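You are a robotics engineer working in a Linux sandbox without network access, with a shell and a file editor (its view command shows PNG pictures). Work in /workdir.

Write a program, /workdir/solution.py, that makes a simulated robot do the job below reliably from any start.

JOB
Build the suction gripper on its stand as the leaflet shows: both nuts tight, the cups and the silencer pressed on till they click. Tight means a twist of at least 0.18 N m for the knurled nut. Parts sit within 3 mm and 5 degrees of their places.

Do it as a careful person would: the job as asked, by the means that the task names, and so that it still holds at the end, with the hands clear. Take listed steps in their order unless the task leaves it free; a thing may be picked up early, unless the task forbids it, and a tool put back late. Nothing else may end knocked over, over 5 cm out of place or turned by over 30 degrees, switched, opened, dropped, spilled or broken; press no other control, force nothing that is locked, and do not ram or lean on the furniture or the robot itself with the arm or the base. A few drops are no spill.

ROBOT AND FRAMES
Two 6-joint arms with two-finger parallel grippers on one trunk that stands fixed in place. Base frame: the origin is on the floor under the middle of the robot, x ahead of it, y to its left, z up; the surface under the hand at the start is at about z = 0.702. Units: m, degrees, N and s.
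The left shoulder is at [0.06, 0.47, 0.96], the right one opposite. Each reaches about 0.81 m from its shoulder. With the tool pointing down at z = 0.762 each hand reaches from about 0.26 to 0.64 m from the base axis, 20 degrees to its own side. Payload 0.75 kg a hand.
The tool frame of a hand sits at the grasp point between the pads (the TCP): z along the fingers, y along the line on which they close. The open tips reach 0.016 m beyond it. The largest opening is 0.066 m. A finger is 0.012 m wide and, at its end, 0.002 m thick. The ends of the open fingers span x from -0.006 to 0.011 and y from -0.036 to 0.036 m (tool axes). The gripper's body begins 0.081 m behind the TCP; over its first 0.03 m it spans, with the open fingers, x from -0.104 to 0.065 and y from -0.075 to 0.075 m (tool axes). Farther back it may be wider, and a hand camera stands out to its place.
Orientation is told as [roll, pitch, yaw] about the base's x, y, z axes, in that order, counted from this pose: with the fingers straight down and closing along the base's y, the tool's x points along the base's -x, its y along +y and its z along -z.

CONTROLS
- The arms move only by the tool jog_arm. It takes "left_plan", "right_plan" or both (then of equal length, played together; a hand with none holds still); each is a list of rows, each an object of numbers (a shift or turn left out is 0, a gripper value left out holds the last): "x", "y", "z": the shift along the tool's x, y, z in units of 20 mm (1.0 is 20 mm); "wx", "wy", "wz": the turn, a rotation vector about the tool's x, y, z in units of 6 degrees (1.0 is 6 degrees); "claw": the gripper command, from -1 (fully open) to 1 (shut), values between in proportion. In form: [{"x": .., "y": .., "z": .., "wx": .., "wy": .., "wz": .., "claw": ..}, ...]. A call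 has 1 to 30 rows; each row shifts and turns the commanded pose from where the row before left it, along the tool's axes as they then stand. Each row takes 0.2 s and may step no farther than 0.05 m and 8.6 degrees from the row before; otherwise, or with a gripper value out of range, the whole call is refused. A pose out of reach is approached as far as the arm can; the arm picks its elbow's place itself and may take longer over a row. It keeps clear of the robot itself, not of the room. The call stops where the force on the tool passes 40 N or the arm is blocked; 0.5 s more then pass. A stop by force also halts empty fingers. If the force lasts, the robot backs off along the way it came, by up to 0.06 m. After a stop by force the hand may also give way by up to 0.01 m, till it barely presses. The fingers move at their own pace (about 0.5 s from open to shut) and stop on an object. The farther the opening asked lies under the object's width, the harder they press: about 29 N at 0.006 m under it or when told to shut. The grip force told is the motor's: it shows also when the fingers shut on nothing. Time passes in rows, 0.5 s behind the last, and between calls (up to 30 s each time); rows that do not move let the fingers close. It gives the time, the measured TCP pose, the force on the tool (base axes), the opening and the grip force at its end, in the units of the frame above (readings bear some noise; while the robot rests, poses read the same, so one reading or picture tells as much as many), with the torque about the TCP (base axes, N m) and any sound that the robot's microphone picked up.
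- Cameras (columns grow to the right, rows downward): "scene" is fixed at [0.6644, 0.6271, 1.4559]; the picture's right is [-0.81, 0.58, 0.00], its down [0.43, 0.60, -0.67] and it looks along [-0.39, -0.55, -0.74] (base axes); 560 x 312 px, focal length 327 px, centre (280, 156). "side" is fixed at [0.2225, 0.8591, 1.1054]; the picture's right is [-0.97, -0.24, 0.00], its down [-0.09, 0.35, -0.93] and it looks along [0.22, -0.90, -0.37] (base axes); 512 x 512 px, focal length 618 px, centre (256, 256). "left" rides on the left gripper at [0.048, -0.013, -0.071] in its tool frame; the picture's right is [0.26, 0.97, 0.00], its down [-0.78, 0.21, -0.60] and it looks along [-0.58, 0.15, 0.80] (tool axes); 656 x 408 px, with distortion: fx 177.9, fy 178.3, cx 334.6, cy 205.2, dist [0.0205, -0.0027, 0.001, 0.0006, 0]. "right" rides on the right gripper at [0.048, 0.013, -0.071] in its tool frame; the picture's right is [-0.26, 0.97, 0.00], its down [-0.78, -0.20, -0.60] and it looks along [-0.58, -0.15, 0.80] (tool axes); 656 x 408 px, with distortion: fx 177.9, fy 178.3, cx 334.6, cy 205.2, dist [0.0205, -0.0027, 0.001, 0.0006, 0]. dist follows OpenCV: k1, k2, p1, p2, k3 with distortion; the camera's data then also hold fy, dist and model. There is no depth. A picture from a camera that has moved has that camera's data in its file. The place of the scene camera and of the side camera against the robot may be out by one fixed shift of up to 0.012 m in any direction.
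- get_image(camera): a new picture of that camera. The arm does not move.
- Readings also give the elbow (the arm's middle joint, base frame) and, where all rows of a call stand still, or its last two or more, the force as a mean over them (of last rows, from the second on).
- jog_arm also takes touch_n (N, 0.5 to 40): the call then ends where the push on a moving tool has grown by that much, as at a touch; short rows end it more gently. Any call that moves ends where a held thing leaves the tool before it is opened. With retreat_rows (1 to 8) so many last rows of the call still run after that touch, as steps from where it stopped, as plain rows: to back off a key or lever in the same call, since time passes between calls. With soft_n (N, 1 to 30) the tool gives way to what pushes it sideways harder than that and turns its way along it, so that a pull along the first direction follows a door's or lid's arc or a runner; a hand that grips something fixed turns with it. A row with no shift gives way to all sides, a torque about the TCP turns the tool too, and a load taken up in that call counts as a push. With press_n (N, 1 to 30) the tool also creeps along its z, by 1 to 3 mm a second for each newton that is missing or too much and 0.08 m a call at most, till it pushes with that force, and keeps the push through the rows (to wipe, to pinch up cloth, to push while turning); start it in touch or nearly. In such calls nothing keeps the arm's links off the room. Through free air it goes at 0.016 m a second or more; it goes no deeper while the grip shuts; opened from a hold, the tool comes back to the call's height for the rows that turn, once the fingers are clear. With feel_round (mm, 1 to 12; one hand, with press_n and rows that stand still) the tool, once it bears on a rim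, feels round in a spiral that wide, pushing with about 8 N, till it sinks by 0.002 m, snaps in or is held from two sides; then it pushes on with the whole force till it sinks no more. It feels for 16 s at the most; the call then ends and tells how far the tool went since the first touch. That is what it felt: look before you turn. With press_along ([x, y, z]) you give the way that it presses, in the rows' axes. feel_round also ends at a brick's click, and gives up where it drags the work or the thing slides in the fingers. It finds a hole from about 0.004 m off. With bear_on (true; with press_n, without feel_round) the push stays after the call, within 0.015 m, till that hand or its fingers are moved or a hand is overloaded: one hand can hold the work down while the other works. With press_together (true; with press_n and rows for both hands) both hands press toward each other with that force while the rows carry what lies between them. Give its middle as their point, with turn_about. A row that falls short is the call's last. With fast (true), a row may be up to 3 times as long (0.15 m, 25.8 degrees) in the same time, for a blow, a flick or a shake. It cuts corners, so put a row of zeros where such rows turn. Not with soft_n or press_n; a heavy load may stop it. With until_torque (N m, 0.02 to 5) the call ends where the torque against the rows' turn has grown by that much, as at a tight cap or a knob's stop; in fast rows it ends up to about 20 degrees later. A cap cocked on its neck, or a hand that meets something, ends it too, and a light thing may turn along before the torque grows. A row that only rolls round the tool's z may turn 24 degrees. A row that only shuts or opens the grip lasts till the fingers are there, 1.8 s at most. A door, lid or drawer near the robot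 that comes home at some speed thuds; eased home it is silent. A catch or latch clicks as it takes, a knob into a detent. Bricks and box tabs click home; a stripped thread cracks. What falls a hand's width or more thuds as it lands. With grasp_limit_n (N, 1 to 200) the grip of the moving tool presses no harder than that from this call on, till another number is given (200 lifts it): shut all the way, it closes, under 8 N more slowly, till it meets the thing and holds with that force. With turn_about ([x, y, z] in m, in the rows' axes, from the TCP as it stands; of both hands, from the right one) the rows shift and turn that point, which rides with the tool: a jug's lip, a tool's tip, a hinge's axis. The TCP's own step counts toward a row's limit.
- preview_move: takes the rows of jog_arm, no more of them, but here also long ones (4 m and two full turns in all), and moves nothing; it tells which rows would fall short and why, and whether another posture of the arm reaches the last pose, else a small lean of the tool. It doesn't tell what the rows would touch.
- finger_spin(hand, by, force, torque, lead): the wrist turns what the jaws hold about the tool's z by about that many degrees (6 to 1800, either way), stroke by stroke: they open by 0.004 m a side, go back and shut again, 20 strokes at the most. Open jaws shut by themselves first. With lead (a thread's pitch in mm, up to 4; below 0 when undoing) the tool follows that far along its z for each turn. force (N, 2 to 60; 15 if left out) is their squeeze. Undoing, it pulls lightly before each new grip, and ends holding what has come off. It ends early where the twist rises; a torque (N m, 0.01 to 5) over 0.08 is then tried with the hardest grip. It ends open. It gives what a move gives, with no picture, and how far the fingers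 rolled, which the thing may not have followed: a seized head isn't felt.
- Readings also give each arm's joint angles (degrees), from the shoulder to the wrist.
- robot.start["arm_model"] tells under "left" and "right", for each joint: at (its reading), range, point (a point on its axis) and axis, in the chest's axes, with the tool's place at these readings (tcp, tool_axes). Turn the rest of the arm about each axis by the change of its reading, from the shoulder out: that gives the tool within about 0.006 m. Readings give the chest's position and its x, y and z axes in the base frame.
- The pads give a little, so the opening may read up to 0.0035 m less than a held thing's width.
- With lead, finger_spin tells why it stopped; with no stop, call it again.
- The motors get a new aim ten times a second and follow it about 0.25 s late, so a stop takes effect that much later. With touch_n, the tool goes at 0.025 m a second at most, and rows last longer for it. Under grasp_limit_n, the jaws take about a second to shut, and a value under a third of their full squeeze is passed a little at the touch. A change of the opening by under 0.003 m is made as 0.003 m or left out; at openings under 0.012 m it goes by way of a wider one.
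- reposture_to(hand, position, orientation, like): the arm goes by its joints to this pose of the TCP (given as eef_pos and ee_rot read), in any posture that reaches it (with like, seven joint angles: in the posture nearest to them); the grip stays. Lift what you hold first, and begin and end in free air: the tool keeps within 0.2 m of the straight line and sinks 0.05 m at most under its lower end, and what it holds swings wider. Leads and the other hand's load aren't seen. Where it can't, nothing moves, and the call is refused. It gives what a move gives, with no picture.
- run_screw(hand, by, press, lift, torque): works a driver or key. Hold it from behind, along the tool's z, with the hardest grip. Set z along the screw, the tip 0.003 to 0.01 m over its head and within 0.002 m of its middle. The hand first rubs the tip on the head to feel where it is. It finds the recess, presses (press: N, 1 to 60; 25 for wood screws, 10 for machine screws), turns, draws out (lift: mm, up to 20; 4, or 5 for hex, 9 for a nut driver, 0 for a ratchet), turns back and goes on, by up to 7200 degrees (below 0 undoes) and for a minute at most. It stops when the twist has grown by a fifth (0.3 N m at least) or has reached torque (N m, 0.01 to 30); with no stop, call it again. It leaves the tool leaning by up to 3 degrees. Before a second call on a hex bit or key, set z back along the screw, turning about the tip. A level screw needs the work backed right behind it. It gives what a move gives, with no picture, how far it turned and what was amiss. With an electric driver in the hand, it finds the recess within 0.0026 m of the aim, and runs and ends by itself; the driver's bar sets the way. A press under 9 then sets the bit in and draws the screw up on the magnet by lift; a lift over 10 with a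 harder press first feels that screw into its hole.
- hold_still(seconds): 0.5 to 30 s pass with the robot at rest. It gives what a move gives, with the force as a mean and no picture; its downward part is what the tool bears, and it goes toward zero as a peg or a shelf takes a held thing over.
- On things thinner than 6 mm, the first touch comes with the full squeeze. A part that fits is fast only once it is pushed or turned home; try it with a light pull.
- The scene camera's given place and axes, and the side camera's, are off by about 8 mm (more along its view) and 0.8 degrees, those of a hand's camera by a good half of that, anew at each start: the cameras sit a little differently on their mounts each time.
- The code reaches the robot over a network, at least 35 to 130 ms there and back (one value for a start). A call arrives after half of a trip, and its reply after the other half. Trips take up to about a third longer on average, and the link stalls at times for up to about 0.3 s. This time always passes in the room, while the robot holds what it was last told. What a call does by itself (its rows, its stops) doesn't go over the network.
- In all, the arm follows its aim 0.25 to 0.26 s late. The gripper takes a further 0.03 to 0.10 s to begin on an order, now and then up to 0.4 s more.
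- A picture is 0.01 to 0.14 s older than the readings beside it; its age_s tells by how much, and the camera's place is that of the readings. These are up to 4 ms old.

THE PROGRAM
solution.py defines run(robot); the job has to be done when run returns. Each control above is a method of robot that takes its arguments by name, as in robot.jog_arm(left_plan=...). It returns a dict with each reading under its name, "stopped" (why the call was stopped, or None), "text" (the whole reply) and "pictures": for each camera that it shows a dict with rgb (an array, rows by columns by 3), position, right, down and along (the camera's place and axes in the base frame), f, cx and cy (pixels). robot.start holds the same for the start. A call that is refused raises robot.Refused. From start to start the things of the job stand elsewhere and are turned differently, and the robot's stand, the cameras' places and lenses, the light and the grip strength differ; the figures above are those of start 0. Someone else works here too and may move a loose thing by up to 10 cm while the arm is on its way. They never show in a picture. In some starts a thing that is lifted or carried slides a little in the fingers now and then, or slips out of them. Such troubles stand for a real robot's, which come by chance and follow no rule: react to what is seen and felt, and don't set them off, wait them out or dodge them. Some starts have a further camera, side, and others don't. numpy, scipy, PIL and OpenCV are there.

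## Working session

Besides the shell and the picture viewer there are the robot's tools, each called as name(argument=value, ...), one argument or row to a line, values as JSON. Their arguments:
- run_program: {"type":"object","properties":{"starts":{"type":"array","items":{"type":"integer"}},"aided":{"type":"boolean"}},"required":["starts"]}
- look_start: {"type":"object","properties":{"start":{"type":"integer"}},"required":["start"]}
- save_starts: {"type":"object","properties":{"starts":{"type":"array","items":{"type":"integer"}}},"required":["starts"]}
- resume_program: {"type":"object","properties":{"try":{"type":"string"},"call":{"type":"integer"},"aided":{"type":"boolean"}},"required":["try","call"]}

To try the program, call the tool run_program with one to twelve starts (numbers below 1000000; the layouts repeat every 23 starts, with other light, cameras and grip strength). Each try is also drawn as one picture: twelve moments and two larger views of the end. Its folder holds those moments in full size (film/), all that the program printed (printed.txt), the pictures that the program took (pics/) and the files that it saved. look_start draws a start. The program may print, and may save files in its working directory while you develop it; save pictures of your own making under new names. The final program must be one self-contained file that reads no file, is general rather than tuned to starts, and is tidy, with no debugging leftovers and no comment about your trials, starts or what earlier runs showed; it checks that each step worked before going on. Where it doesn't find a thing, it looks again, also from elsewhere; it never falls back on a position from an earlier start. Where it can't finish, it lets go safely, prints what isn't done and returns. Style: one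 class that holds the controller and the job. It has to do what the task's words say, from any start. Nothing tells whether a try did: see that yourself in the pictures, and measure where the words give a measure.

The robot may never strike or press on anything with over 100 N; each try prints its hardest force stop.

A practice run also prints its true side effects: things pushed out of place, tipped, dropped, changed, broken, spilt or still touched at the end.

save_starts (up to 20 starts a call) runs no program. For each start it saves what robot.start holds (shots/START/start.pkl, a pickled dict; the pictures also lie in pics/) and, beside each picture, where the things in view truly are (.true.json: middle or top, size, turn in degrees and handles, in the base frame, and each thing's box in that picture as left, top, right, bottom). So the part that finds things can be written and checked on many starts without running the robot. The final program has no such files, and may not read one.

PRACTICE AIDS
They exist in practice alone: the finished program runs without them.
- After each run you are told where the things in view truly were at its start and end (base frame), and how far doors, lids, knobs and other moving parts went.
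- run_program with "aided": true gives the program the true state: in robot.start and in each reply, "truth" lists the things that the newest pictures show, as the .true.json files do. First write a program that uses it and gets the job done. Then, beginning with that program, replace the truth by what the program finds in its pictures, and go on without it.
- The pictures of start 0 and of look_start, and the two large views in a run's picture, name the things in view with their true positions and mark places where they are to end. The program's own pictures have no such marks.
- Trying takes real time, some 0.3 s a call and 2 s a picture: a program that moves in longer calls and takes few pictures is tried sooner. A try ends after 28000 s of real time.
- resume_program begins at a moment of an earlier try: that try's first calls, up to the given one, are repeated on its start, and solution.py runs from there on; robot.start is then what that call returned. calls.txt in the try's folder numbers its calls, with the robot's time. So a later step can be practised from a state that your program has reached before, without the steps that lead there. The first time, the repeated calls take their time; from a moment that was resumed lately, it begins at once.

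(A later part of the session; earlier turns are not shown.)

```bash
cd /workdir; cat src/e_arm.py src/e_zroom.py src/f_control.py
```

```text
# ---------------------------------------------------------------- the arm

UPPER_ARM, FOREARM, HAND = np.array([0.05955, 0.0, 0.3]), 0.3, 0.1997
FLANGE = spin(1, np.pi / 2)
DOWNWARD = np.diag([-1.0, 1.0, -1.0])
LOWEST, HIGHEST = np.radians([[-150, -60, 20, -120, 12, -171], [150, 68.5, 160, 120, 122, 171]])
DEAD_BAND = np.radians([0.3, 0.7, 0.38, 0, 0, 0])
STIFFNESS = np.array([90.0, 265.0, 227.0, 30.0, 65.0, 10.0])
PLAY = np.diag(np.radians([0.05, 0.08, 0.1, 0.12, 0.12, 0.12]) ** 2)
WIDEST = 0.066


def linkage(shoulder, q):
    """For joint angles: the tool's pose, the joints' axes and a point on each."""
    turret = spin(2, q[..., 0])
    upper = turret @ spin(1, q[..., 1])
    fore = upper @ spin(1, q[..., 2] - np.pi / 2)
    rolled = fore @ spin(0, q[..., 3])
    bent = rolled @ spin(1, q[..., 4])
    elbow = shoulder + upper @ UPPER_ARM
    wrist = elbow + fore[..., 0] * FOREARM
    T = frame(bent @ spin(0, q[..., 5]) @ FLANGE, wrist + bent[..., 0] * HAND)
    axes = [turret[..., 2], turret[..., 1], upper[..., 1], fore[..., 0], rolled[..., 1], bent[..., 0]]
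    return Record(T=T, axes=axes, points=[shoulder, shoulder, elbow, wrist, wrist, wrist])


def jacobian(shoulder, q, centre):
    """The shift of a point on the tool, and the tool's turn, for each joint."""
    links = linkage(shoulder, q)
    return np.r_[np.cross(links.axes, centre - np.array(links.points)).T, np.array(links.axes).T]


def joint_angles(shoulder, T):
    """The joint angles for tool poses; the elbow is straight where they are too far away."""
    wrist = T[..., :3, 3] - T[..., :3, 2] * HAND - shoulder
    turn, out, up = np.arctan2(wrist[..., 1], wrist[..., 0]), norm(wrist[..., :2]), wrist[..., 2]
    length, span = norm(UPPER_ARM), norm(wrist)
    lean = np.arctan2(out, up) - np.arccos(np.clip((length ** 2 + span ** 2 - FOREARM ** 2) / (2 * length * span), -1, 1))
    lift = lean - np.arctan2(UPPER_ARM[0], UPPER_ARM[2])
    slope = np.arctan2(length * np.cos(lean) - up, out - length * np.sin(lean))
    M = np.swapaxes(spin(2, turn) @ spin(1, slope), -1, -2) @ T[..., :3, :3] @ FLANGE.T
    return np.stack([turn, lift, slope - lift + np.pi / 2, np.arctan2(M[..., 1, 0], -M[..., 2, 0]),
                     np.arccos(np.clip(M[..., 0, 0], -1, 1)), np.arctan2(M[..., 0, 1], M[..., 0, 2])], -1)


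def leeway(q):
    """How far the joints are from the nearest end of their working range."""
    return np.minimum(q - LOWEST, HIGHEST - q).min(-1)


def pointing(p, heading=0.0, tilt=0.0, roll=0.0):
    """A tool pose: fingers down, tilted toward a heading, and rolled about themselves."""
    return frame(spin(2, heading) @ spin(1, -np.asarray(tilt)) @ DOWNWARD @ spin(2, roll), p)


def lever(R, offset):
    """Carries a small motion from axes R to the outer axes and to a point at an offset."""
    return np.block([[R, np.cross(R.T, offset).T], [np.zeros((3, 3)), R]])


def row_between(A, B):
    step = inverse(A) @ B
    return dict(zip(('x', 'y', 'z', 'wx', 'wy', 'wz'),
                    np.r_[step[:3, 3] / 0.02, rotvec(step[:3, :3]) / (6 * DEG)].tolist()))


# ---------------------------------------------------------------- room for the hand

def distance(s, points):
    """How far points, in a shape's axes, lie outside it."""
    gaps = [(points @ b.planes[:, :3].T - b.planes[:, 3]).max(1) for b in s.blocks]
    if len(s.cones):
        z0, z1, r0, r1, x, y, _ = s.cones.T
        px, py, pz = points.T[:, :, None]
        out = np.hypot(px - x, py - y) - r0 - (r1 - r0) * np.clip((pz - z0) / (z1 - z0), 0, 1)
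        over = np.maximum(z0 - pz, pz - z1)
        gaps.append((np.hypot(np.maximum(out, 0), np.maximum(over, 0)) + np.minimum(np.maximum(out, over), 0)).min(1))
    return np.min(gaps, axis=0)


def clearance(poses, points, bodies, enough=0.02, floor=TABLE):
    """For each pose, the least gap between its points (x, y, z, margin) and the table or a body."""
    places = apply(poses, points[:, :3])
    gaps = np.minimum((places[..., 2] - floor - points[:, 3]).min(1), enough)
    places, reach = places.reshape(-1, 3), enough + points[:, 3].max()
    x = np.ascontiguousarray(places[:, 0])
    for s, T in bodies:
        rim = apply(T, s.points)
        low, high = rim.min(0) - reach, rim.max(0) + reach
        near = np.flatnonzero((x > low[0]) & (x < high[0]))
        near = near[((places[near] > low) & (places[near] < high)).all(1)]
        if len(near):
            pose, point = np.divmod(near, len(points))
            np.minimum.at(gaps, pose, distance(s, (places[near] - T[:3, 3]) @ T[:3, :3]) - points[point, 3])
    return gaps


def skin(x, y, z, counts, margin):
    """Points on the faces of a block whose x and y ranges change from its first z to its second."""
    u, v, w = (a.ravel() for a in np.meshgrid(*[np.linspace(0, 1, n) for n in counts]))
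    def between(ends, k):
        low, high = np.outer(1 - w, ends[0]).T + np.outer(w, ends[1]).T
        return low + (high - low) * k
    points = np.c_[between(x, u), between(y, v), z[0] + (z[1] - z[0]) * w, margin[0] + (margin[1] - margin[0]) * w]
    return points[(u % 1 == 0) | (v % 1 == 0) | (w == 0)] * MM


FINGER_SKIN = np.vstack([skin([(-3, 9), (-8, 12)], [(0, 2), (2, 10)], (16, -2), (3, 2, 5), (0, 0.5)),
                         skin([(-10, 13), (-25, 22)], [(2, 12), (7, 31)], (-7, -50), (4, 2, 6), (1, 3)),
                         skin([(-27, 33)] * 2, [(3, 34)] * 2, (-52, -78), (4, 3, 2), (4, 5))])
BODY_SKIN = np.vstack([skin([(-104, 65)] * 2, [(-75, 75)] * 2, (-81, -111), (11, 9, 2), (3, 3)),
                       skin([(40, 72)] * 2, [(-34, 34)] * 2, (-66, -100), (2, 5, 2), (3, 3)),
                       skin([(-60, 60), (-40, 40)], [(-50, 50), (-40, 40)], (-140, -210), (3, 3, 3), (12, 12))])


def hand_points(opening):
    finger_points = FINGER_SKIN + (0, opening / 2, 0, 0)
    return np.vstack([finger_points, finger_points * (1, -1, 1, 1), BODY_SKIN])


def part_points(s, T):
    points = apply(T, s.points[::max(1, len(s.points) // 90)])
    return np.c_[points, np.zeros(len(points))]


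def resting(s, R, place):
    """The pose of a shape that is turned by R and lies on the table with its middle over a place."""
    offset = np.r_[(R @ s.centre)[:2], (s.points @ R[2]).min()]
    return frame(R, np.r_[place[:2], TABLE] - offset)


def room_over(s):
    """The room that a plate passes through as it is lifted."""
    low, high = s.blocks[0].corners.min(0) / MM, s.blocks[0].corners.max(0) / MM
    return shape(box((low[0], high[0]), (low[1], high[1]), (high[2] - 2, high[2] + 60), 'none', step=99))


ROOM_OVER_STAND = shape(box((-125, 165), (-58, 58), (0, 90), 'none', step=99))


# ---------------------------------------------------------------- ways to hold the parts

def grasps_across(place, width, tilts, depth=11, cost=0.0, heading=0.0):
    """Tool poses, in a part's axes, that pinch it at a place so far along the fingers."""
    pinch = np.array([3.7, 0, depth]) * MM
    return [Record(T=pointing(np.array(place) * MM, heading * DEG, tilt * DEG) @ frame(None, -pinch), pinch=pinch,
                   width=width * MM, cost=cost + max(0, 15 - tilt) / 40 * (tilt > -60), endwise=False) for tilt in tilts]


def grasps_endwise(length):
    """Tool poses that pinch a round part by its ends, to get it out of a tight place."""
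    pinch = np.array([3.7, 0, 11]) * MM
    return [Record(T=frame(spin(0, side * np.pi / 2), UP * length * MM / 2) @ frame(None, -pinch), pinch=pinch,
                   width=length * MM, cost=4.0, endwise=True) for side in (1, -1)]


def make_grasps():
    steep, around = range(-30, 51, 10), [*range(-40, 60, 10), *range(60, 320, 15)]
    level = [*range(-40, 60, 10), -90, -75, -60, 60, 75, 90]
    return {
        'manifold': [g for heading in (0, 180) for g in grasps_across((20, 0, 13), 56, steep, 9, 0, heading)],
        'keeper': grasps_across((0, 0, 4), 56, steep, 8),
        'stem': grasps_across((0, 0, 26), 18, around) + grasps_across((0, 0, 48), 12, level, 9, 0.5),
        'spacer': grasps_across((0, 0, 9), 18, level, 12) + grasps_endwise(14),
        'nut': grasps_across((0, 0, 8), 26, level, 12) + grasps_endwise(14),
        'silencer': grasps_across((0, 0, 30), 16, around) + grasps_endwise(47),
        **{kind: grasps_across((0, 0, 17), 2 * lip, around) + grasps_endwise(32) for kind, (_, lip, _) in CUPS.items()}}


def symmetries(kind):
    """The motions that leave a part as it was."""
    count = {'manifold': 1, 'keeper': 2}.get(kind, 24)
    turns = frame(spin(2, np.arange(count) * 2 * np.pi / count))
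    flip = twist(np.array([0, 0, 0, np.pi, 0, 0]), SHAPES[kind].centre)
    return np.concatenate([turns, turns @ flip]) if kind in (*RINGS, 'keeper') else turns


GRASPS = make_grasps()
SYMMETRIES = {kind: symmetries(kind) for kind in GRASPS}


class GripperBuilder:
    """Tracks both arms and all parts from the hand cameras, and builds the gripper."""

    def __init__(self, robot):
        self.robot, self.cov, self.rng, self.floor = robot, np.zeros((0, 0)), np.random.default_rng(0), TABLE + 0.08
        self.arms = [self.make_arm(name, side) for name, side in (('left', 1), ('right', -1))]
        self.seats = [Record(kind=kind, offset=frame(None, np.array(place) * MM), entry=entry * MM, thing=None)
                      for kind, place, entry in STEPS]
        self.things = [Record(kind=kind, shape=SHAPES[kind], T=np.eye(4), holder=None, seat=None, lost=True,
                              sure=False, failures=0, slots=self.allot(spread(5, 5)))
                       for kind in (*FIXTURES, *(seat.kind for seat in self.seats))]
        self.stand, self.leaflet, self.manifold = (self.of(kind)[0] for kind in ('stand', 'leaflet', 'manifold'))
        self.read(robot.start)
        for arm in self.arms:
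            arm.command = arm.q.copy()
            arm.nominal = arm.mount = inverse(arm.reading) @ camera_pose(robot.start['pictures'][arm.name])

    # ------------------------------------------------------------ what is known, and how well

    def allot(self, cov):
        """Gives six new places in the joint covariance of arms, cameras and things."""
        slots = len(self.cov) + np.arange(6)
        self.cov = np.pad(self.cov, (0, 6))
        self.cov[np.ix_(slots, slots)] = cov
        return slots

    def make_arm(self, name, side):
        start = self.robot.start
        return Record(name=name, side=side, held=None, q=None, claw=-1.0, parked=False,
                      offset=np.zeros(6), play=np.zeros(6), sag=np.zeros(6),
                      shoulder=np.add(start['chest position'], start['arm_model'][name]['point'][1]),
                      offset_slots=self.allot(np.diag(np.radians([1.2, 0.6, 0.6, 2.5, 2.0, 3.5]) ** 2)),
                      play_slots=self.allot(PLAY), mount_slots=self.allot(spread(4, 0.4)))

    def read(self, reply):
        self.reply = reply
        for arm in self.arms:
            roll, pitch, yaw = np.radians(reply[arm.name + '_ee_rot'])
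            R = spin(2, yaw) @ spin(1, pitch) @ spin(0, roll) @ DOWNWARD
            arm.width = reply[arm.name + '_grip_width']
            self.note(arm, frame(R, reply[arm.name + '_eef_pos']))

    def note(self, arm, reading):
        """Takes in a reading of a tool's pose; the farther the arm went, the less its play is known."""
        q = joint_angles(arm.shoulder, reading)
        keep = 1.0 if arm.q is None else np.exp(-norm(q - arm.q) / (40 * DEG))
        arm.q, arm.reading, arm.play = q, reading, arm.play * keep
        self.cov[arm.play_slots] *= keep
        self.cov[:, arm.play_slots] *= keep
        self.cov[np.ix_(arm.play_slots, arm.play_slots)] += PLAY * (1 - keep ** 2)

    def tool(self, arm):
        """Where the tool truly is."""
        return linkage(arm.shoulder, arm.q + arm.offset + arm.play).T

    def joints(self, arm, T):
        """The joint readings at which the tool is truly at a pose."""
        return joint_angles(arm.shoulder, T) - arm.offset - arm.play

    def of(self, *kinds):
        """The things of some kinds that are not yet built in."""
        return [thing for thing in self.things if thing.kind in kinds and thing.seat is None]

    def seat_pose(self, seat):
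        if seat.kind != 'manifold' and self.manifold.seat:
            return self.manifold.T @ seat.offset
        return self.stand.T @ self.seats[0].offset @ (np.eye(4) if seat.kind == 'manifold' else seat.offset)

    def where(self, thing):
        if thing.seat and thing is not self.manifold:
            return self.seat_pose(thing.seat)
        return thing.T if thing.holder is None else self.tool(thing.holder) @ thing.T

    def middle(self, thing):
        return apply(self.where(thing), thing.shape.centre)

    def bodies(self, *but):
        return [(t.shape, self.where(t)) for t in self.things if not t.lost and all(t is not b for b in but)]

    def obstacles(self, *but):
        return self.bodies(*but) + [(SHAPES['robot'], np.eye(4))]

    def doubt(self, thing, cov):
        self.cov[np.ix_(thing.slots, thing.slots)] += cov

    def reset(self, thing, T, cov, parent=None):
        """Starts a thing's estimate afresh, tied to that of a parent if it sits on one."""
        thing.T, thing.lost = T, False
        self.cov[thing.slots] = self.cov[:, thing.slots] = 0
        if parent is not None:
            carry = lever(np.eye(3), self.middle(thing) - self.middle(parent))
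            self.cov[thing.slots] = carry @ self.cov[parent.slots]
            self.cov[:, thing.slots] = self.cov[:, parent.slots] @ carry.T
        self.doubt(thing, cov)

    def sensitivity(self, arm, thing, centre):
        """How each error moves a thing (or with None, the fingers) against an arm's camera."""
        H, tool = np.zeros((6, len(self.cov))), self.tool(arm)
        H[:, arm.mount_slots] = -lever(tool[:3, :3], centre - apply(tool, arm.mount[:3, 3]))
        if thing is not None:
            H[:, thing.slots] = lever(np.eye(3) if thing.holder is None else self.tool(thing.holder)[:3, :3], np.zeros(3))
            for carrier, sign in ((arm, -1), (thing.holder, 1)):
                if carrier is not None:
                    J = sign * jacobian(carrier.shoulder, carrier.q + carrier.offset, centre)
                    H[:, carrier.offset_slots] += J
                    H[:, carrier.play_slots] += J
        return H

    def absorb(self, H, prior, found):
        """Spreads what a fit has found over everything that is estimated."""
        gain = self.cov @ H.T @ np.linalg.inv(prior)
        self.cov -= gain @ (prior - found.cov) @ gain.T
        self.cov = (self.cov + self.cov.T) / 2
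        change = gain @ found.step
        for arm in self.arms:
            arm.offset += change[arm.offset_slots]
            arm.play += change[arm.play_slots]
            arm.mount = twist(change[arm.mount_slots], arm.mount[:3, 3]) @ arm.mount
        for thing in self.things:
            thing.T = twist(change[thing.slots], apply(thing.T, thing.shape.centre)) @ thing.T

    # ------------------------------------------------------------ looking

    def snap(self, arm, picture=None):
        picture = picture or self.robot.get_image(camera=arm.name)['pictures'][arm.name]
        self.note(arm, camera_pose(picture) @ inverse(arm.nominal))
        view = make_view(picture, None)
        view.arm, view.reading, view.width = arm, arm.reading, arm.width
        return self.aim(view)

    def aim(self, view):
        """Gives a view the best estimate of its camera's pose, for the reading noted last."""
        arm = view.arm
        view.T = self.tool(arm) @ arm.mount
        view.blinds = [(s, inverse(arm.mount) @ T) for s, T in fingers(view.width)]
        return view

    def track(self, view, thing):
        """Fits a thing (the manifold with all that is on it) in a view; if it is there, that improves all estimates."""
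        group = [t for t in self.things if t is thing or (thing is self.manifold and t.seat)]
        centre = self.middle(thing)
        H = self.sensitivity(view.arm, thing, centre)
        prior = H @ self.cov @ H.T + spread(0.15, 0.1)
        found = fit(view, [(t.shape, self.where(t)) for t in group], self.bodies(*group), centre, prior)
        good = (found.count >= 20 and found.share >= 0.62 and found.merit > 0.25 * found.count
                and found.step @ np.linalg.solve(prior, found.step) < 40)
        if found.edges or thing.holder: print('      %s%s %.2f/%d q%.2f' % (thing.kind, '' if good else ' BAD', found.share, found.count, found.merit / max(found.count, 1)), np.round(found.step * SC, 1))  #DEV
        if good:
            self.absorb(H, prior, found)
            self.aim(view)
        return good

    def calibrate(self, view):
        """Finds how a camera sits on its mount from the fingers in its picture."""
        arm, tool = view.arm, self.tool(view.arm)
        H = self.sensitivity(arm, None, view.T[:3, 3])
        prior = H @ self.cov @ H.T + spread(0.1, 0.05)
        view.blinds = []
        found = fit(view, [(s, tool @ T) for s, T in fingers(arm.width)], [], view.T[:3, 3], prior)
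        if found.share > 0.75:
            self.absorb(H, prior, found)
        self.aim(view)
        return found.share > 0.75

    # ------------------------------------------------------------ moving

    def jog(self, arm, commands, **options):
        """Sends joint commands as rows, up to thirty a call; tells whether all of them ran."""
        for first in range(0, len(commands), 30):
            path = linkage(arm.shoulder, np.array([arm.command, *commands[first:first + 30]])).T
            rows = [dict(row_between(A, B), claw=arm.claw) for A, B in zip(path, path[1:])]
            self.read(self.robot.jog_arm(**{arm.name + '_plan': rows}, **options))
            halted = self.reply['stopped'] or 'out of reach' in self.reply['text']
            arm.command = arm.q.copy() if halted else np.array(commands[first:first + 30][-1])
            if arm.held and (arm.width < 5 * MM or 'left the tool' in (self.reply['stopped'] or '')):
                self.drop(arm).lost = True
                raise RuntimeError('a part slipped out of the fingers')
            if halted:
                return False
        return True

    def drop(self, arm):
        """Notes that a hand no longer holds its part, and gives that part."""
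        thing, T = arm.held, self.where(arm.held)
        arm.held, thing.holder, thing.sure = None, None, False
        self.reset(thing, T, spread(2.5, 3))
        return thing

    def slack(self, arm):
        """How far each joint's command leads it within its friction."""
        return np.clip(arm.command - arm.q - arm.sag, -DEAD_BAND, DEAD_BAND)

    def commands(self, arm, waypoints, pace, turn=8 * DEG):
        """The rows of joint commands that take the readings through waypoints, and the slack they end with."""
        here, last, slack, rows = arm.q, arm.command, self.slack(arm), []
        for q in waypoints:
            slack += (np.sign(q - here) * DEAD_BAND - slack) * np.clip(np.abs(q - here) / (0.08 * DEG) - 0.3, 0, 1)
            poses = linkage(arm.shoulder, np.linspace(last, q + arm.sag + slack, 9)).T
            steps = np.array([difference(B, A) for A, B in zip(poses, poses[1:])])
            count = int(8 * max(norm(steps[:, :3]).max() / pace, norm(steps[:, 3:]).max() / turn)) + 1
            rows += list(np.linspace(last, q + arm.sag + slack, count + 1)[1:])
            here, last = q, rows[-1]
        return rows, slack

    def follow(self, arm, waypoints, pace=0.04, free=True):
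        """Takes the joint readings through waypoints; in free air, learns how far the joints sag."""
        rows, slack = self.commands(arm, waypoints, pace)
        done = self.jog(arm, rows)
        if free:
            if not done:
                raise RuntimeError('the arm was stopped on its way')
            trust = np.where(DEAD_BAND > 0, np.abs(slack) > 0.9 * DEAD_BAND, 0.4)
            arm.sag = np.clip(arm.sag + trust * (arm.command - arm.q - slack - arm.sag), -2.5 * DEG, 2.5 * DEG)
        return done

    def line(self, arm, goal, pace=0.02, free=True):
        """Moves the tool straight to a pose."""
        start = self.tool(arm)
        step = difference(goal, start)
        count = int(max(norm(step[:3]) / min(pace, 0.02), norm(step[3:]) / (7 * DEG))) + 1
        poses = np.array([twist(step * k / count, start[:3, 3]) @ start for k in range(1, count + 1)])
        return self.follow(arm, self.joints(arm, poses), pace * 2, free)

    def correction(self, arm, goal, point):
        """The joint readings that best bring a point of the tool to a near pose, without turning stiff joints back."""
        motion = goal @ inverse(self.tool(arm))
        weights = 1 / np.array([0.3 * MM, 0.3 * MM, 0.8 * MM, 0.7 * DEG, 0.7 * DEG, 0.5 * DEG])
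        miss = weights * np.r_[apply(motion, point) - point, rotvec(motion[:3, :3])]
        J = weights[:, None] * jacobian(arm.shoulder, arm.q + arm.offset, point)
        leaning, options = self.slack(arm)[:3] / DEAD_BAND[:3], []
        for used in product((0, 1), repeat=3):
            step = np.linalg.lstsq(J * (*used, 1, 1, 1), miss, rcond=1e-6)[0]
            options.append((norm(J @ step - miss) ** 2 + (3.5 - 3 * np.sign(step[:3]) * leaning) @ used, step))
        return arm.q + min(options, key=lambda option: option[0])[1]

    def push(self, arm, q, point, forces):
        """Goes to joint readings, and there pushes with a point of the tool with one force after the other."""
        rows = self.commands(arm, [q], 0.008)[0]
        J = jacobian(arm.shoulder, q + arm.offset, point)[:3]
        return self.jog(arm, rows + list(rows[-1] + np.array(forces) @ J / STIFFNESS))

    def grip(self, arm, opening, **options):
        arm.claw = float(np.clip(1 - 2 * opening / WIDEST, -1, 1))
        self.jog(arm, [arm.command], **options)
```

```bash
cd /workdir; cat src/g_move.py src/h_find.py
```

```text
    def load(self, arm):
        """The points of a hand and of what it holds."""
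        held = [part_points(arm.held.shape, arm.held.T)] if arm.held else []
        return np.vstack([hand_points(arm.width), *held])

    def park(self, arm):
        if not arm.parked:
            self.swing(arm, pointing((0.28, arm.side * 0.45, 0.98)))
            arm.parked = True

    def travel(self, arm, goal, pace=0.03):
        """Parks the other arm and takes this one's tool to a pose."""
        self.park(self.arms[arm is self.arms[0]])
        arm.parked = False
        self.swing(arm, goal, pace)

    def swing(self, arm, goal, pace=0.03):
        """Goes to a pose by the joints, lifting the arm at the shoulder as far as the way needs it."""
        ends = np.array([arm.q, self.joints(arm, goal)])
        bodies, points, best = self.obstacles(arm.held), self.load(arm), None
        for lifts in sorted(product((0, 3, 6, 10, 15, 22), repeat=2), key=sum):
            stops = np.array([ends[0], *(ends - np.outer(np.radians(lifts), np.eye(6)[1])), ends[1]])
            counts = np.abs(np.diff(stops, axis=0)) @ (1, 1, 0.7, 0.4, 0.4, 0.2) / (2 * DEG)
            path = np.vstack([np.linspace(a, b, int(n) + 2) for a, b, n in zip(stops, stops[1:], counts)])
            poses = linkage(arm.shoulder, path + arm.offset + arm.play).T
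            gaps, places = clearance(poses, points, bodies, floor=self.floor), poses[:, :3, 3]
            wanted = np.minimum.reduce([gaps[k] - MM + 0.2 * norm(places - places[k]) for k in (0, -1)])
            short = (np.minimum(wanted, 0.018) - gaps).max()
            if best is None or short < best[0] - MM / 2:
                best = short, stops
            if short <= 0:
                break
        if best[0] > 0: print('    SHORT path %.0f' % (best[0] * 1e3))  #DEV
        self.follow(arm, [q for q, before in zip(best[1][1:], best[1]) if np.abs(q - before).max() > 0], pace)

    def settle(self, arm, goal, within=1.2 * MM):
        """Moves the tool straight to a pose, and corrects by the readings what the soft joints leave."""
        for _ in range(4):
            self.line(arm, goal, 0.012)
            miss = difference(goal, self.tool(arm))
            if norm(miss[:3]) < within and norm(miss[3:]) < 2 * DEG:
                break

    def rise(self, arm, height, pace=0.012):
        return self.line(arm, shifted(self.tool(arm), UP * height), pace, free=False)

    # ------------------------------------------------------------ finding things

    def look(self, arm):
        """Takes a picture and tracks the held part and the large, well-known things in it."""
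        view = self.snap(arm)
        if arm.held:
            self.doubt(arm.held, spread(np.array([0.3, 0.05, 0.3]), np.array([0.2, 1, 0.2])))
            view.held = self.track(view, arm.held)
            if not view.held:
                self.doubt(arm.held, spread(np.array([5, 0.5, 5]), np.array([1.5, 10, 1.5])))
                view.held = self.track(view, arm.held)
        for thing in [self.manifold, *self.of('keeper'), *([] if self.manifold.seat else [self.stand])]:
            if not thing.lost and thing.holder is None and norm(self.middle(thing) - view.T[:3, 3]) < 0.35:
                self.track(view, thing)
        return view

    def glance(self, point, back, sides=(), arms=None):
        """Looks at a point from close by, with a free line of sight and away from the sides already seen."""
        tilts, headings, backs = (a.ravel() for a in np.meshgrid(
            np.radians([-15, 0, 15, 30, 45]), np.arange(24) * 15 * DEG, back + np.array([0, 0.04, 0.09, 0.16])))
        poses = pointing(point, headings, tilts) @ frame(None, np.c_[0 * backs - 0.012, 0 * backs, -backs])
        around = [(s, T) for s, T in self.bodies() if distance(s, apply(inverse(T), point[None]))[0] > 0]
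        best = None
        for arm in arms or self.arms:
            q = self.joints(arm, poses)
            able = np.flatnonzero(leeway(q) > 3 * DEG)
            able = able[clearance(poses[able], self.load(arm), self.obstacles(), floor=self.floor) > 0.008] if len(able) else able
            if len(able):
                eyes = apply(poses[able], arm.mount[None, :3, 3])[:, 0]
                costs = (np.abs(q[able] - arm.q) @ (1, 1, 1, 0.3, 0.3, 0.3) * 0.5 + 1.5 * arm.parked + 30 * backs[able]
                         + 2 * tilts[able] ** 2 + 6 * hidden(Record(T=frame(None, point)), eyes, around)
                         + sum(4 * np.exp(-(norm(unit(eyes - point) - side) / 0.5) ** 2) for side in sides))
                if best is None or costs.min() < best[0]:
                    best = costs.min(), arm, poses[able[costs.argmin()]]
        if best is None:
            return []
        self.travel(*best[1:])
        return [self.look(best[1])]

    def circle(self, point, count=3, back=0.06, arms=None):
        """Views of a point from several sides."""
        views = []
        for _ in range(count):
            views += self.glance(point, back, [unit(view.T[:3, 3] - point) for view in views], arms)
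        return views

    def best_plate(self, views, kinds, foot, others):
        """The kind and pose of the level plate that views show best."""
        best = Record(merit=0.0, quality=0.0)
        for view in views:
            s, guesses = SHAPES[kinds[0]], []
            for T in plate_guesses(view, s, foot, 4):
                if self.stand.lost or self.on_table(apply(T, s.points), 0.01).all():
                    guesses.append((fit(view, [(s, T)], others, apply(T, s.centre), flat(5, 2, 3)), T))
            for guess, T in sorted(guesses, key=lambda pair: -pair[0].merit)[:2 if self.stand.lost else 1]:
                T, centre = guess.motion @ T, apply(T, s.centre)
                some = sorted(views, key=lambda other: norm(other.T[:3, 3] - centre) * (other is not view))[:5]
                taken = clearance(T[None], part_points(s, np.eye(4)), others, floor=0)[0] < -8 * MM
                for kind in kinds if guess.merit > 20 and not taken else ():
                    found = fit_views(some, SHAPES[kind], shifted(T, UP * (foot - T[2, 3])), flat(4, 2, 2), others)
                    print('    plate', kind, 'q %.2f m %.0f' % (found.quality, found.merit), found.T[:3, 3] * 1e3)  #DEV
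                    if found.merit > best.merit:
                        best, best.kind = found, kind
            if best.quality > 0.55 and best.merit > 300:
                break
        return best if best.quality > 0.33 and best.merit > 80 else None

    def on_table(self, points, slack=0.0):
        """Which points lie over the table and not behind the leaflet."""
        across, behind = apply(inverse(self.leaflet.T), points)[:, :2].T
        return ((np.abs(points[:, 0] - self.stand.T[0, 3]) < 0.205 + slack) & (np.abs(points[:, 1]) < 0.62)
                & ((np.abs(across) > 0.21) | (behind < slack)))

    def take_bearings(self):
        """Calibrates the hand cameras on the fingers, finds the stand and the leaflet, and calibrates the arms."""
        views = [self.snap(arm, self.robot.start['pictures'][arm.name]) for arm in self.arms]
        for view in views:
            self.calibrate(view)
            self.grip(view.arm, 0.04)
            self.calibrate(self.snap(view.arm))
            self.grip(view.arm, WIDEST)
        for arm, x, y in product(self.arms[::-1], (0.44, 0.38, 0.48), (0.05, 0.13)):
            pose = pointing((x, arm.side * y, 0.93), 0, 15 * DEG)
            if self.stand.lost and leeway(self.joints(arm, pose)) > 2 * DEG:
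                self.travel(arm, pose)
                views.append(self.snap(arm))
                self.find_stand(views[-1])
        if self.stand.lost:
            raise RuntimeError('the stand was not found')
        self.reset(self.leaflet, self.stand.T @ frame(None, (0, 0.11, 0)), flat(8, 1, 2))
        for arm in self.arms[::-1]:
            views += self.circle(apply(self.stand.T, (-0.02 * arm.side, 0, 0.03)), 4, 0.1, [arm])
        self.review(views, [])
        trials = [fit_views(views, self.leaflet.shape, self.stand.T @ frame(None, (x, 0.12, 0)),
                            flat(np.array([8, 15]), 0.5, 1.5), []) for x in np.arange(-0.06, 0.08, 0.03)]
        self.leaflet.T = max(trials, key=lambda found: found.merit).T
        print('  stand', self.stand.T[:3, 3] * 1e3, 'leaflet', (inverse(self.stand.T) @ self.leaflet.T)[:3, 3] * 1e3, [int(t.merit) for t in trials], [a.offset / DEG for a in self.arms])  #DEV
        return views

    def find_stand(self, view):
        stand, finds = self.stand, []
        for stand.T in plate_guesses(view, stand.shape, TABLE):
            self.reset(stand, stand.T, flat(4, 0.3, 2))
            H = self.sensitivity(view.arm, stand, self.middle(stand))
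            found = fit(view, [(stand.shape, stand.T)], [], self.middle(stand), H @ self.cov @ H.T + spread(0.15, 0.1))
            finds.append((found, stand.T))
        print('  stand?', [(round(f.share, 2), f.count, int(f.merit)) for f, _ in finds])  #DEV
        found, T = max(finds, key=lambda pair: pair[0].merit)
        self.reset(stand, T, flat(12, 0.3, 4))
        stand.lost = not (found.merit > 90 and found.share > 0.72 and self.track(view, stand))

    def review(self, views, things):
        """Goes through earlier views again with the present calibration, and tracks things in them."""
        for view in views:
            self.note(view.arm, view.reading)
            self.aim(view)
            for thing in things:
                if norm(self.middle(thing) - view.T[:3, 3]) < 0.3:
                    self.track(view, thing)
        self.read(self.reply)

    def sweep(self):
        """Views of the whole table."""
        x, views = self.stand.T[0, 3], []
        for arm in sorted(self.arms, key=lambda arm: arm.parked):
            for k, y in enumerate(np.arange(0.03, 0.55, 0.115) * arm.side):
                spots = np.array([(x + ahead, y, TABLE) for ahead in (-0.13, -0.02, 0.09)[::(-1) ** k]])
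                for spot in spots[self.on_table(spots, -0.03)]:
                    views += self.glance(spot, 0.11, [unit(view.T[:3, 3] - spot) for view in views[-1:]], [arm])
        return views

    def take_stock(self, views):
        """Drops the loose things that views should show but don't, then looks in them for all that is missing."""
        for thing in self.of('rack', 'board', *GRASPS):
            others = self.bodies(thing)
            some = [] if thing.lost or thing.holder else showing(views, self.middle(thing), others, 0.25)[:3]
            if len(some) > 1 and fit_views(some, thing.shape, thing.T, spread(2, 3), others).quality < 0.2:
                print('  GONE', thing.kind, self.middle(thing) * 1e3)  #DEV
                thing.lost = True
        self.find_plates(views)
        for view in views:
            view.blind = covered(view, [(s, view.T @ T) for s, T in view.blinds])
        for kind in (*HUES, *RINGS):
            self.find_parts(views, kind)

    def find_plates(self, views):
        near = sorted(views, key=lambda view: view.T[2, 3])
        for kinds, foot in ((('manifold',), 0), (('keeper',), 0.014), (('keeper',), 0), *[(('rack', 'board'), 0)] * 2):
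            missing = {thing.kind: thing for thing in self.of(*kinds) if thing.lost}
            found = missing and self.best_plate(near, list(missing), TABLE + foot, self.bodies())
            if found:
                thing, thing.sure = missing[found.kind], True
                self.reset(thing, found.T, flat(4, 1.5, 1.5))
                if found.kind in PLATES:
                    self.review(views, [thing])
                if foot and self.of('feet')[0].lost:
                    self.reset(self.of('feet')[0], shifted(thing.T, -UP * foot), spread(2, 1))
                print('  found', thing.kind, self.middle(thing) * 1e3, np.arctan2(thing.T[1, 0], thing.T[0, 0]) / DEG)  #DEV

    def find_parts(self, views, kind):
        """Tries the places where views agree on a hint, and looks closer where the answer is doubtful."""
        missing = [thing for thing in self.of(kind) if thing.lost]
        if not missing:
            return
        grid = np.stack(np.meshgrid(np.arange(0.15, 0.8, 0.004), np.arange(-0.62, 0.62, 0.004), TABLE), -1).reshape(-1, 3)
        places = grid[self.on_table(grid)][:, None] + np.outer([8, 17, 27, 38, 50, 64, 80], UP) * MM
        free, scores = np.ones(places.shape[:2], bool), None
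        for s, T in self.bodies():
            near = norm(places - apply(T, s.centre)) < s.radius + 0.01
            free[near] &= distance(s, apply(inverse(T), places[near])) > 2 * MM
        for _ in range(len(missing) + (10 if kind in RINGS else 4)):
            bodies = self.bodies()
            scores = hints(views, kind, places, bodies) if scores is None else scores
            at = np.unravel_index((scores * free).argmax(), free.shape)
            if not missing or not (scores * free)[at] > 0.03:
                break
            free &= norm((places - places[at]) * (1, 1, 0.6)) > 0.015
            some = showing(views, places[at] + 4 * MM * UP, [body for body in bodies if body[0].blocks], 0.35)[:4]
            found = identify(some, kind, places[at], bodies) if some else Record(quality=0.0)
            close = len(showing(some, places[at] + 4 * MM * UP, [], 0.16)) > 1
            if some: print('    %s hint %.2f' % (kind, scores[at]), places[at] * 1e3, len(some), close, 'q %.2f m %.0f' % (found.quality, found.merit), apply(found.T, SHAPES[kind].centre) * 1e3, 'tilt %.0f' % (np.arccos(found.T[2, 2]) / DEG))  #DEV
            if not close and 0.2 < found.quality and (found.quality < 0.5 or len(some) < 3):
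                point, close = apply(found.T, SHAPES[kind].centre), True
                found = identify(self.circle(point) + some[:1], kind, point, self.bodies())
                print('      closer q %.2f m %.0f' % (found.quality, found.merit), apply(found.T, SHAPES[kind].centre) * 1e3, 'tilt %.0f' % (np.arccos(found.T[2, 2]) / DEG))  #DEV
            if found.quality > 0.36:
                thing, scores = missing.pop(0), None
                thing.sure = close or found.T[2, 2] > 0.99
                self.reset(thing, found.T, spread(2, 4))
                print('  found', kind, self.middle(thing) * 1e3, 'axis', found.T[:3, 2], 'q %.2f' % found.quality)  #DEV

    def seek(self, thing):
        """Finds a part anew: where it was last, then round about, then all over the table."""
        place = self.middle(thing)
        place[2] = min(place[2], TABLE + 0.03 + 0.03 * (norm(place[:2] - self.stand.T[:2, 3]) < 0.12))
        thing.lost = True
        ring = place + np.array([(x, y, 0) for x, y in ((-0.07, 0.07), (0.05, 0.07), (0.05, -0.07), (-0.07, -0.07))])
        views = []
        for stage in range(0 if self.on_table(place[None], 0.05)[0] else 2, 3):
            if thing.lost:
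                print('  seek', thing.kind, 'stage', stage, place * 1e3)  #DEV
                views += (self.circle(place) if stage == 0 else self.sweep() if stage == 2 else
                          [view for spot in ring for view in self.glance(spot, 0.09)])
                self.take_stock(views)
        if thing.lost:
            raise RuntimeError(f'a part ({thing.kind}) was not found')
```

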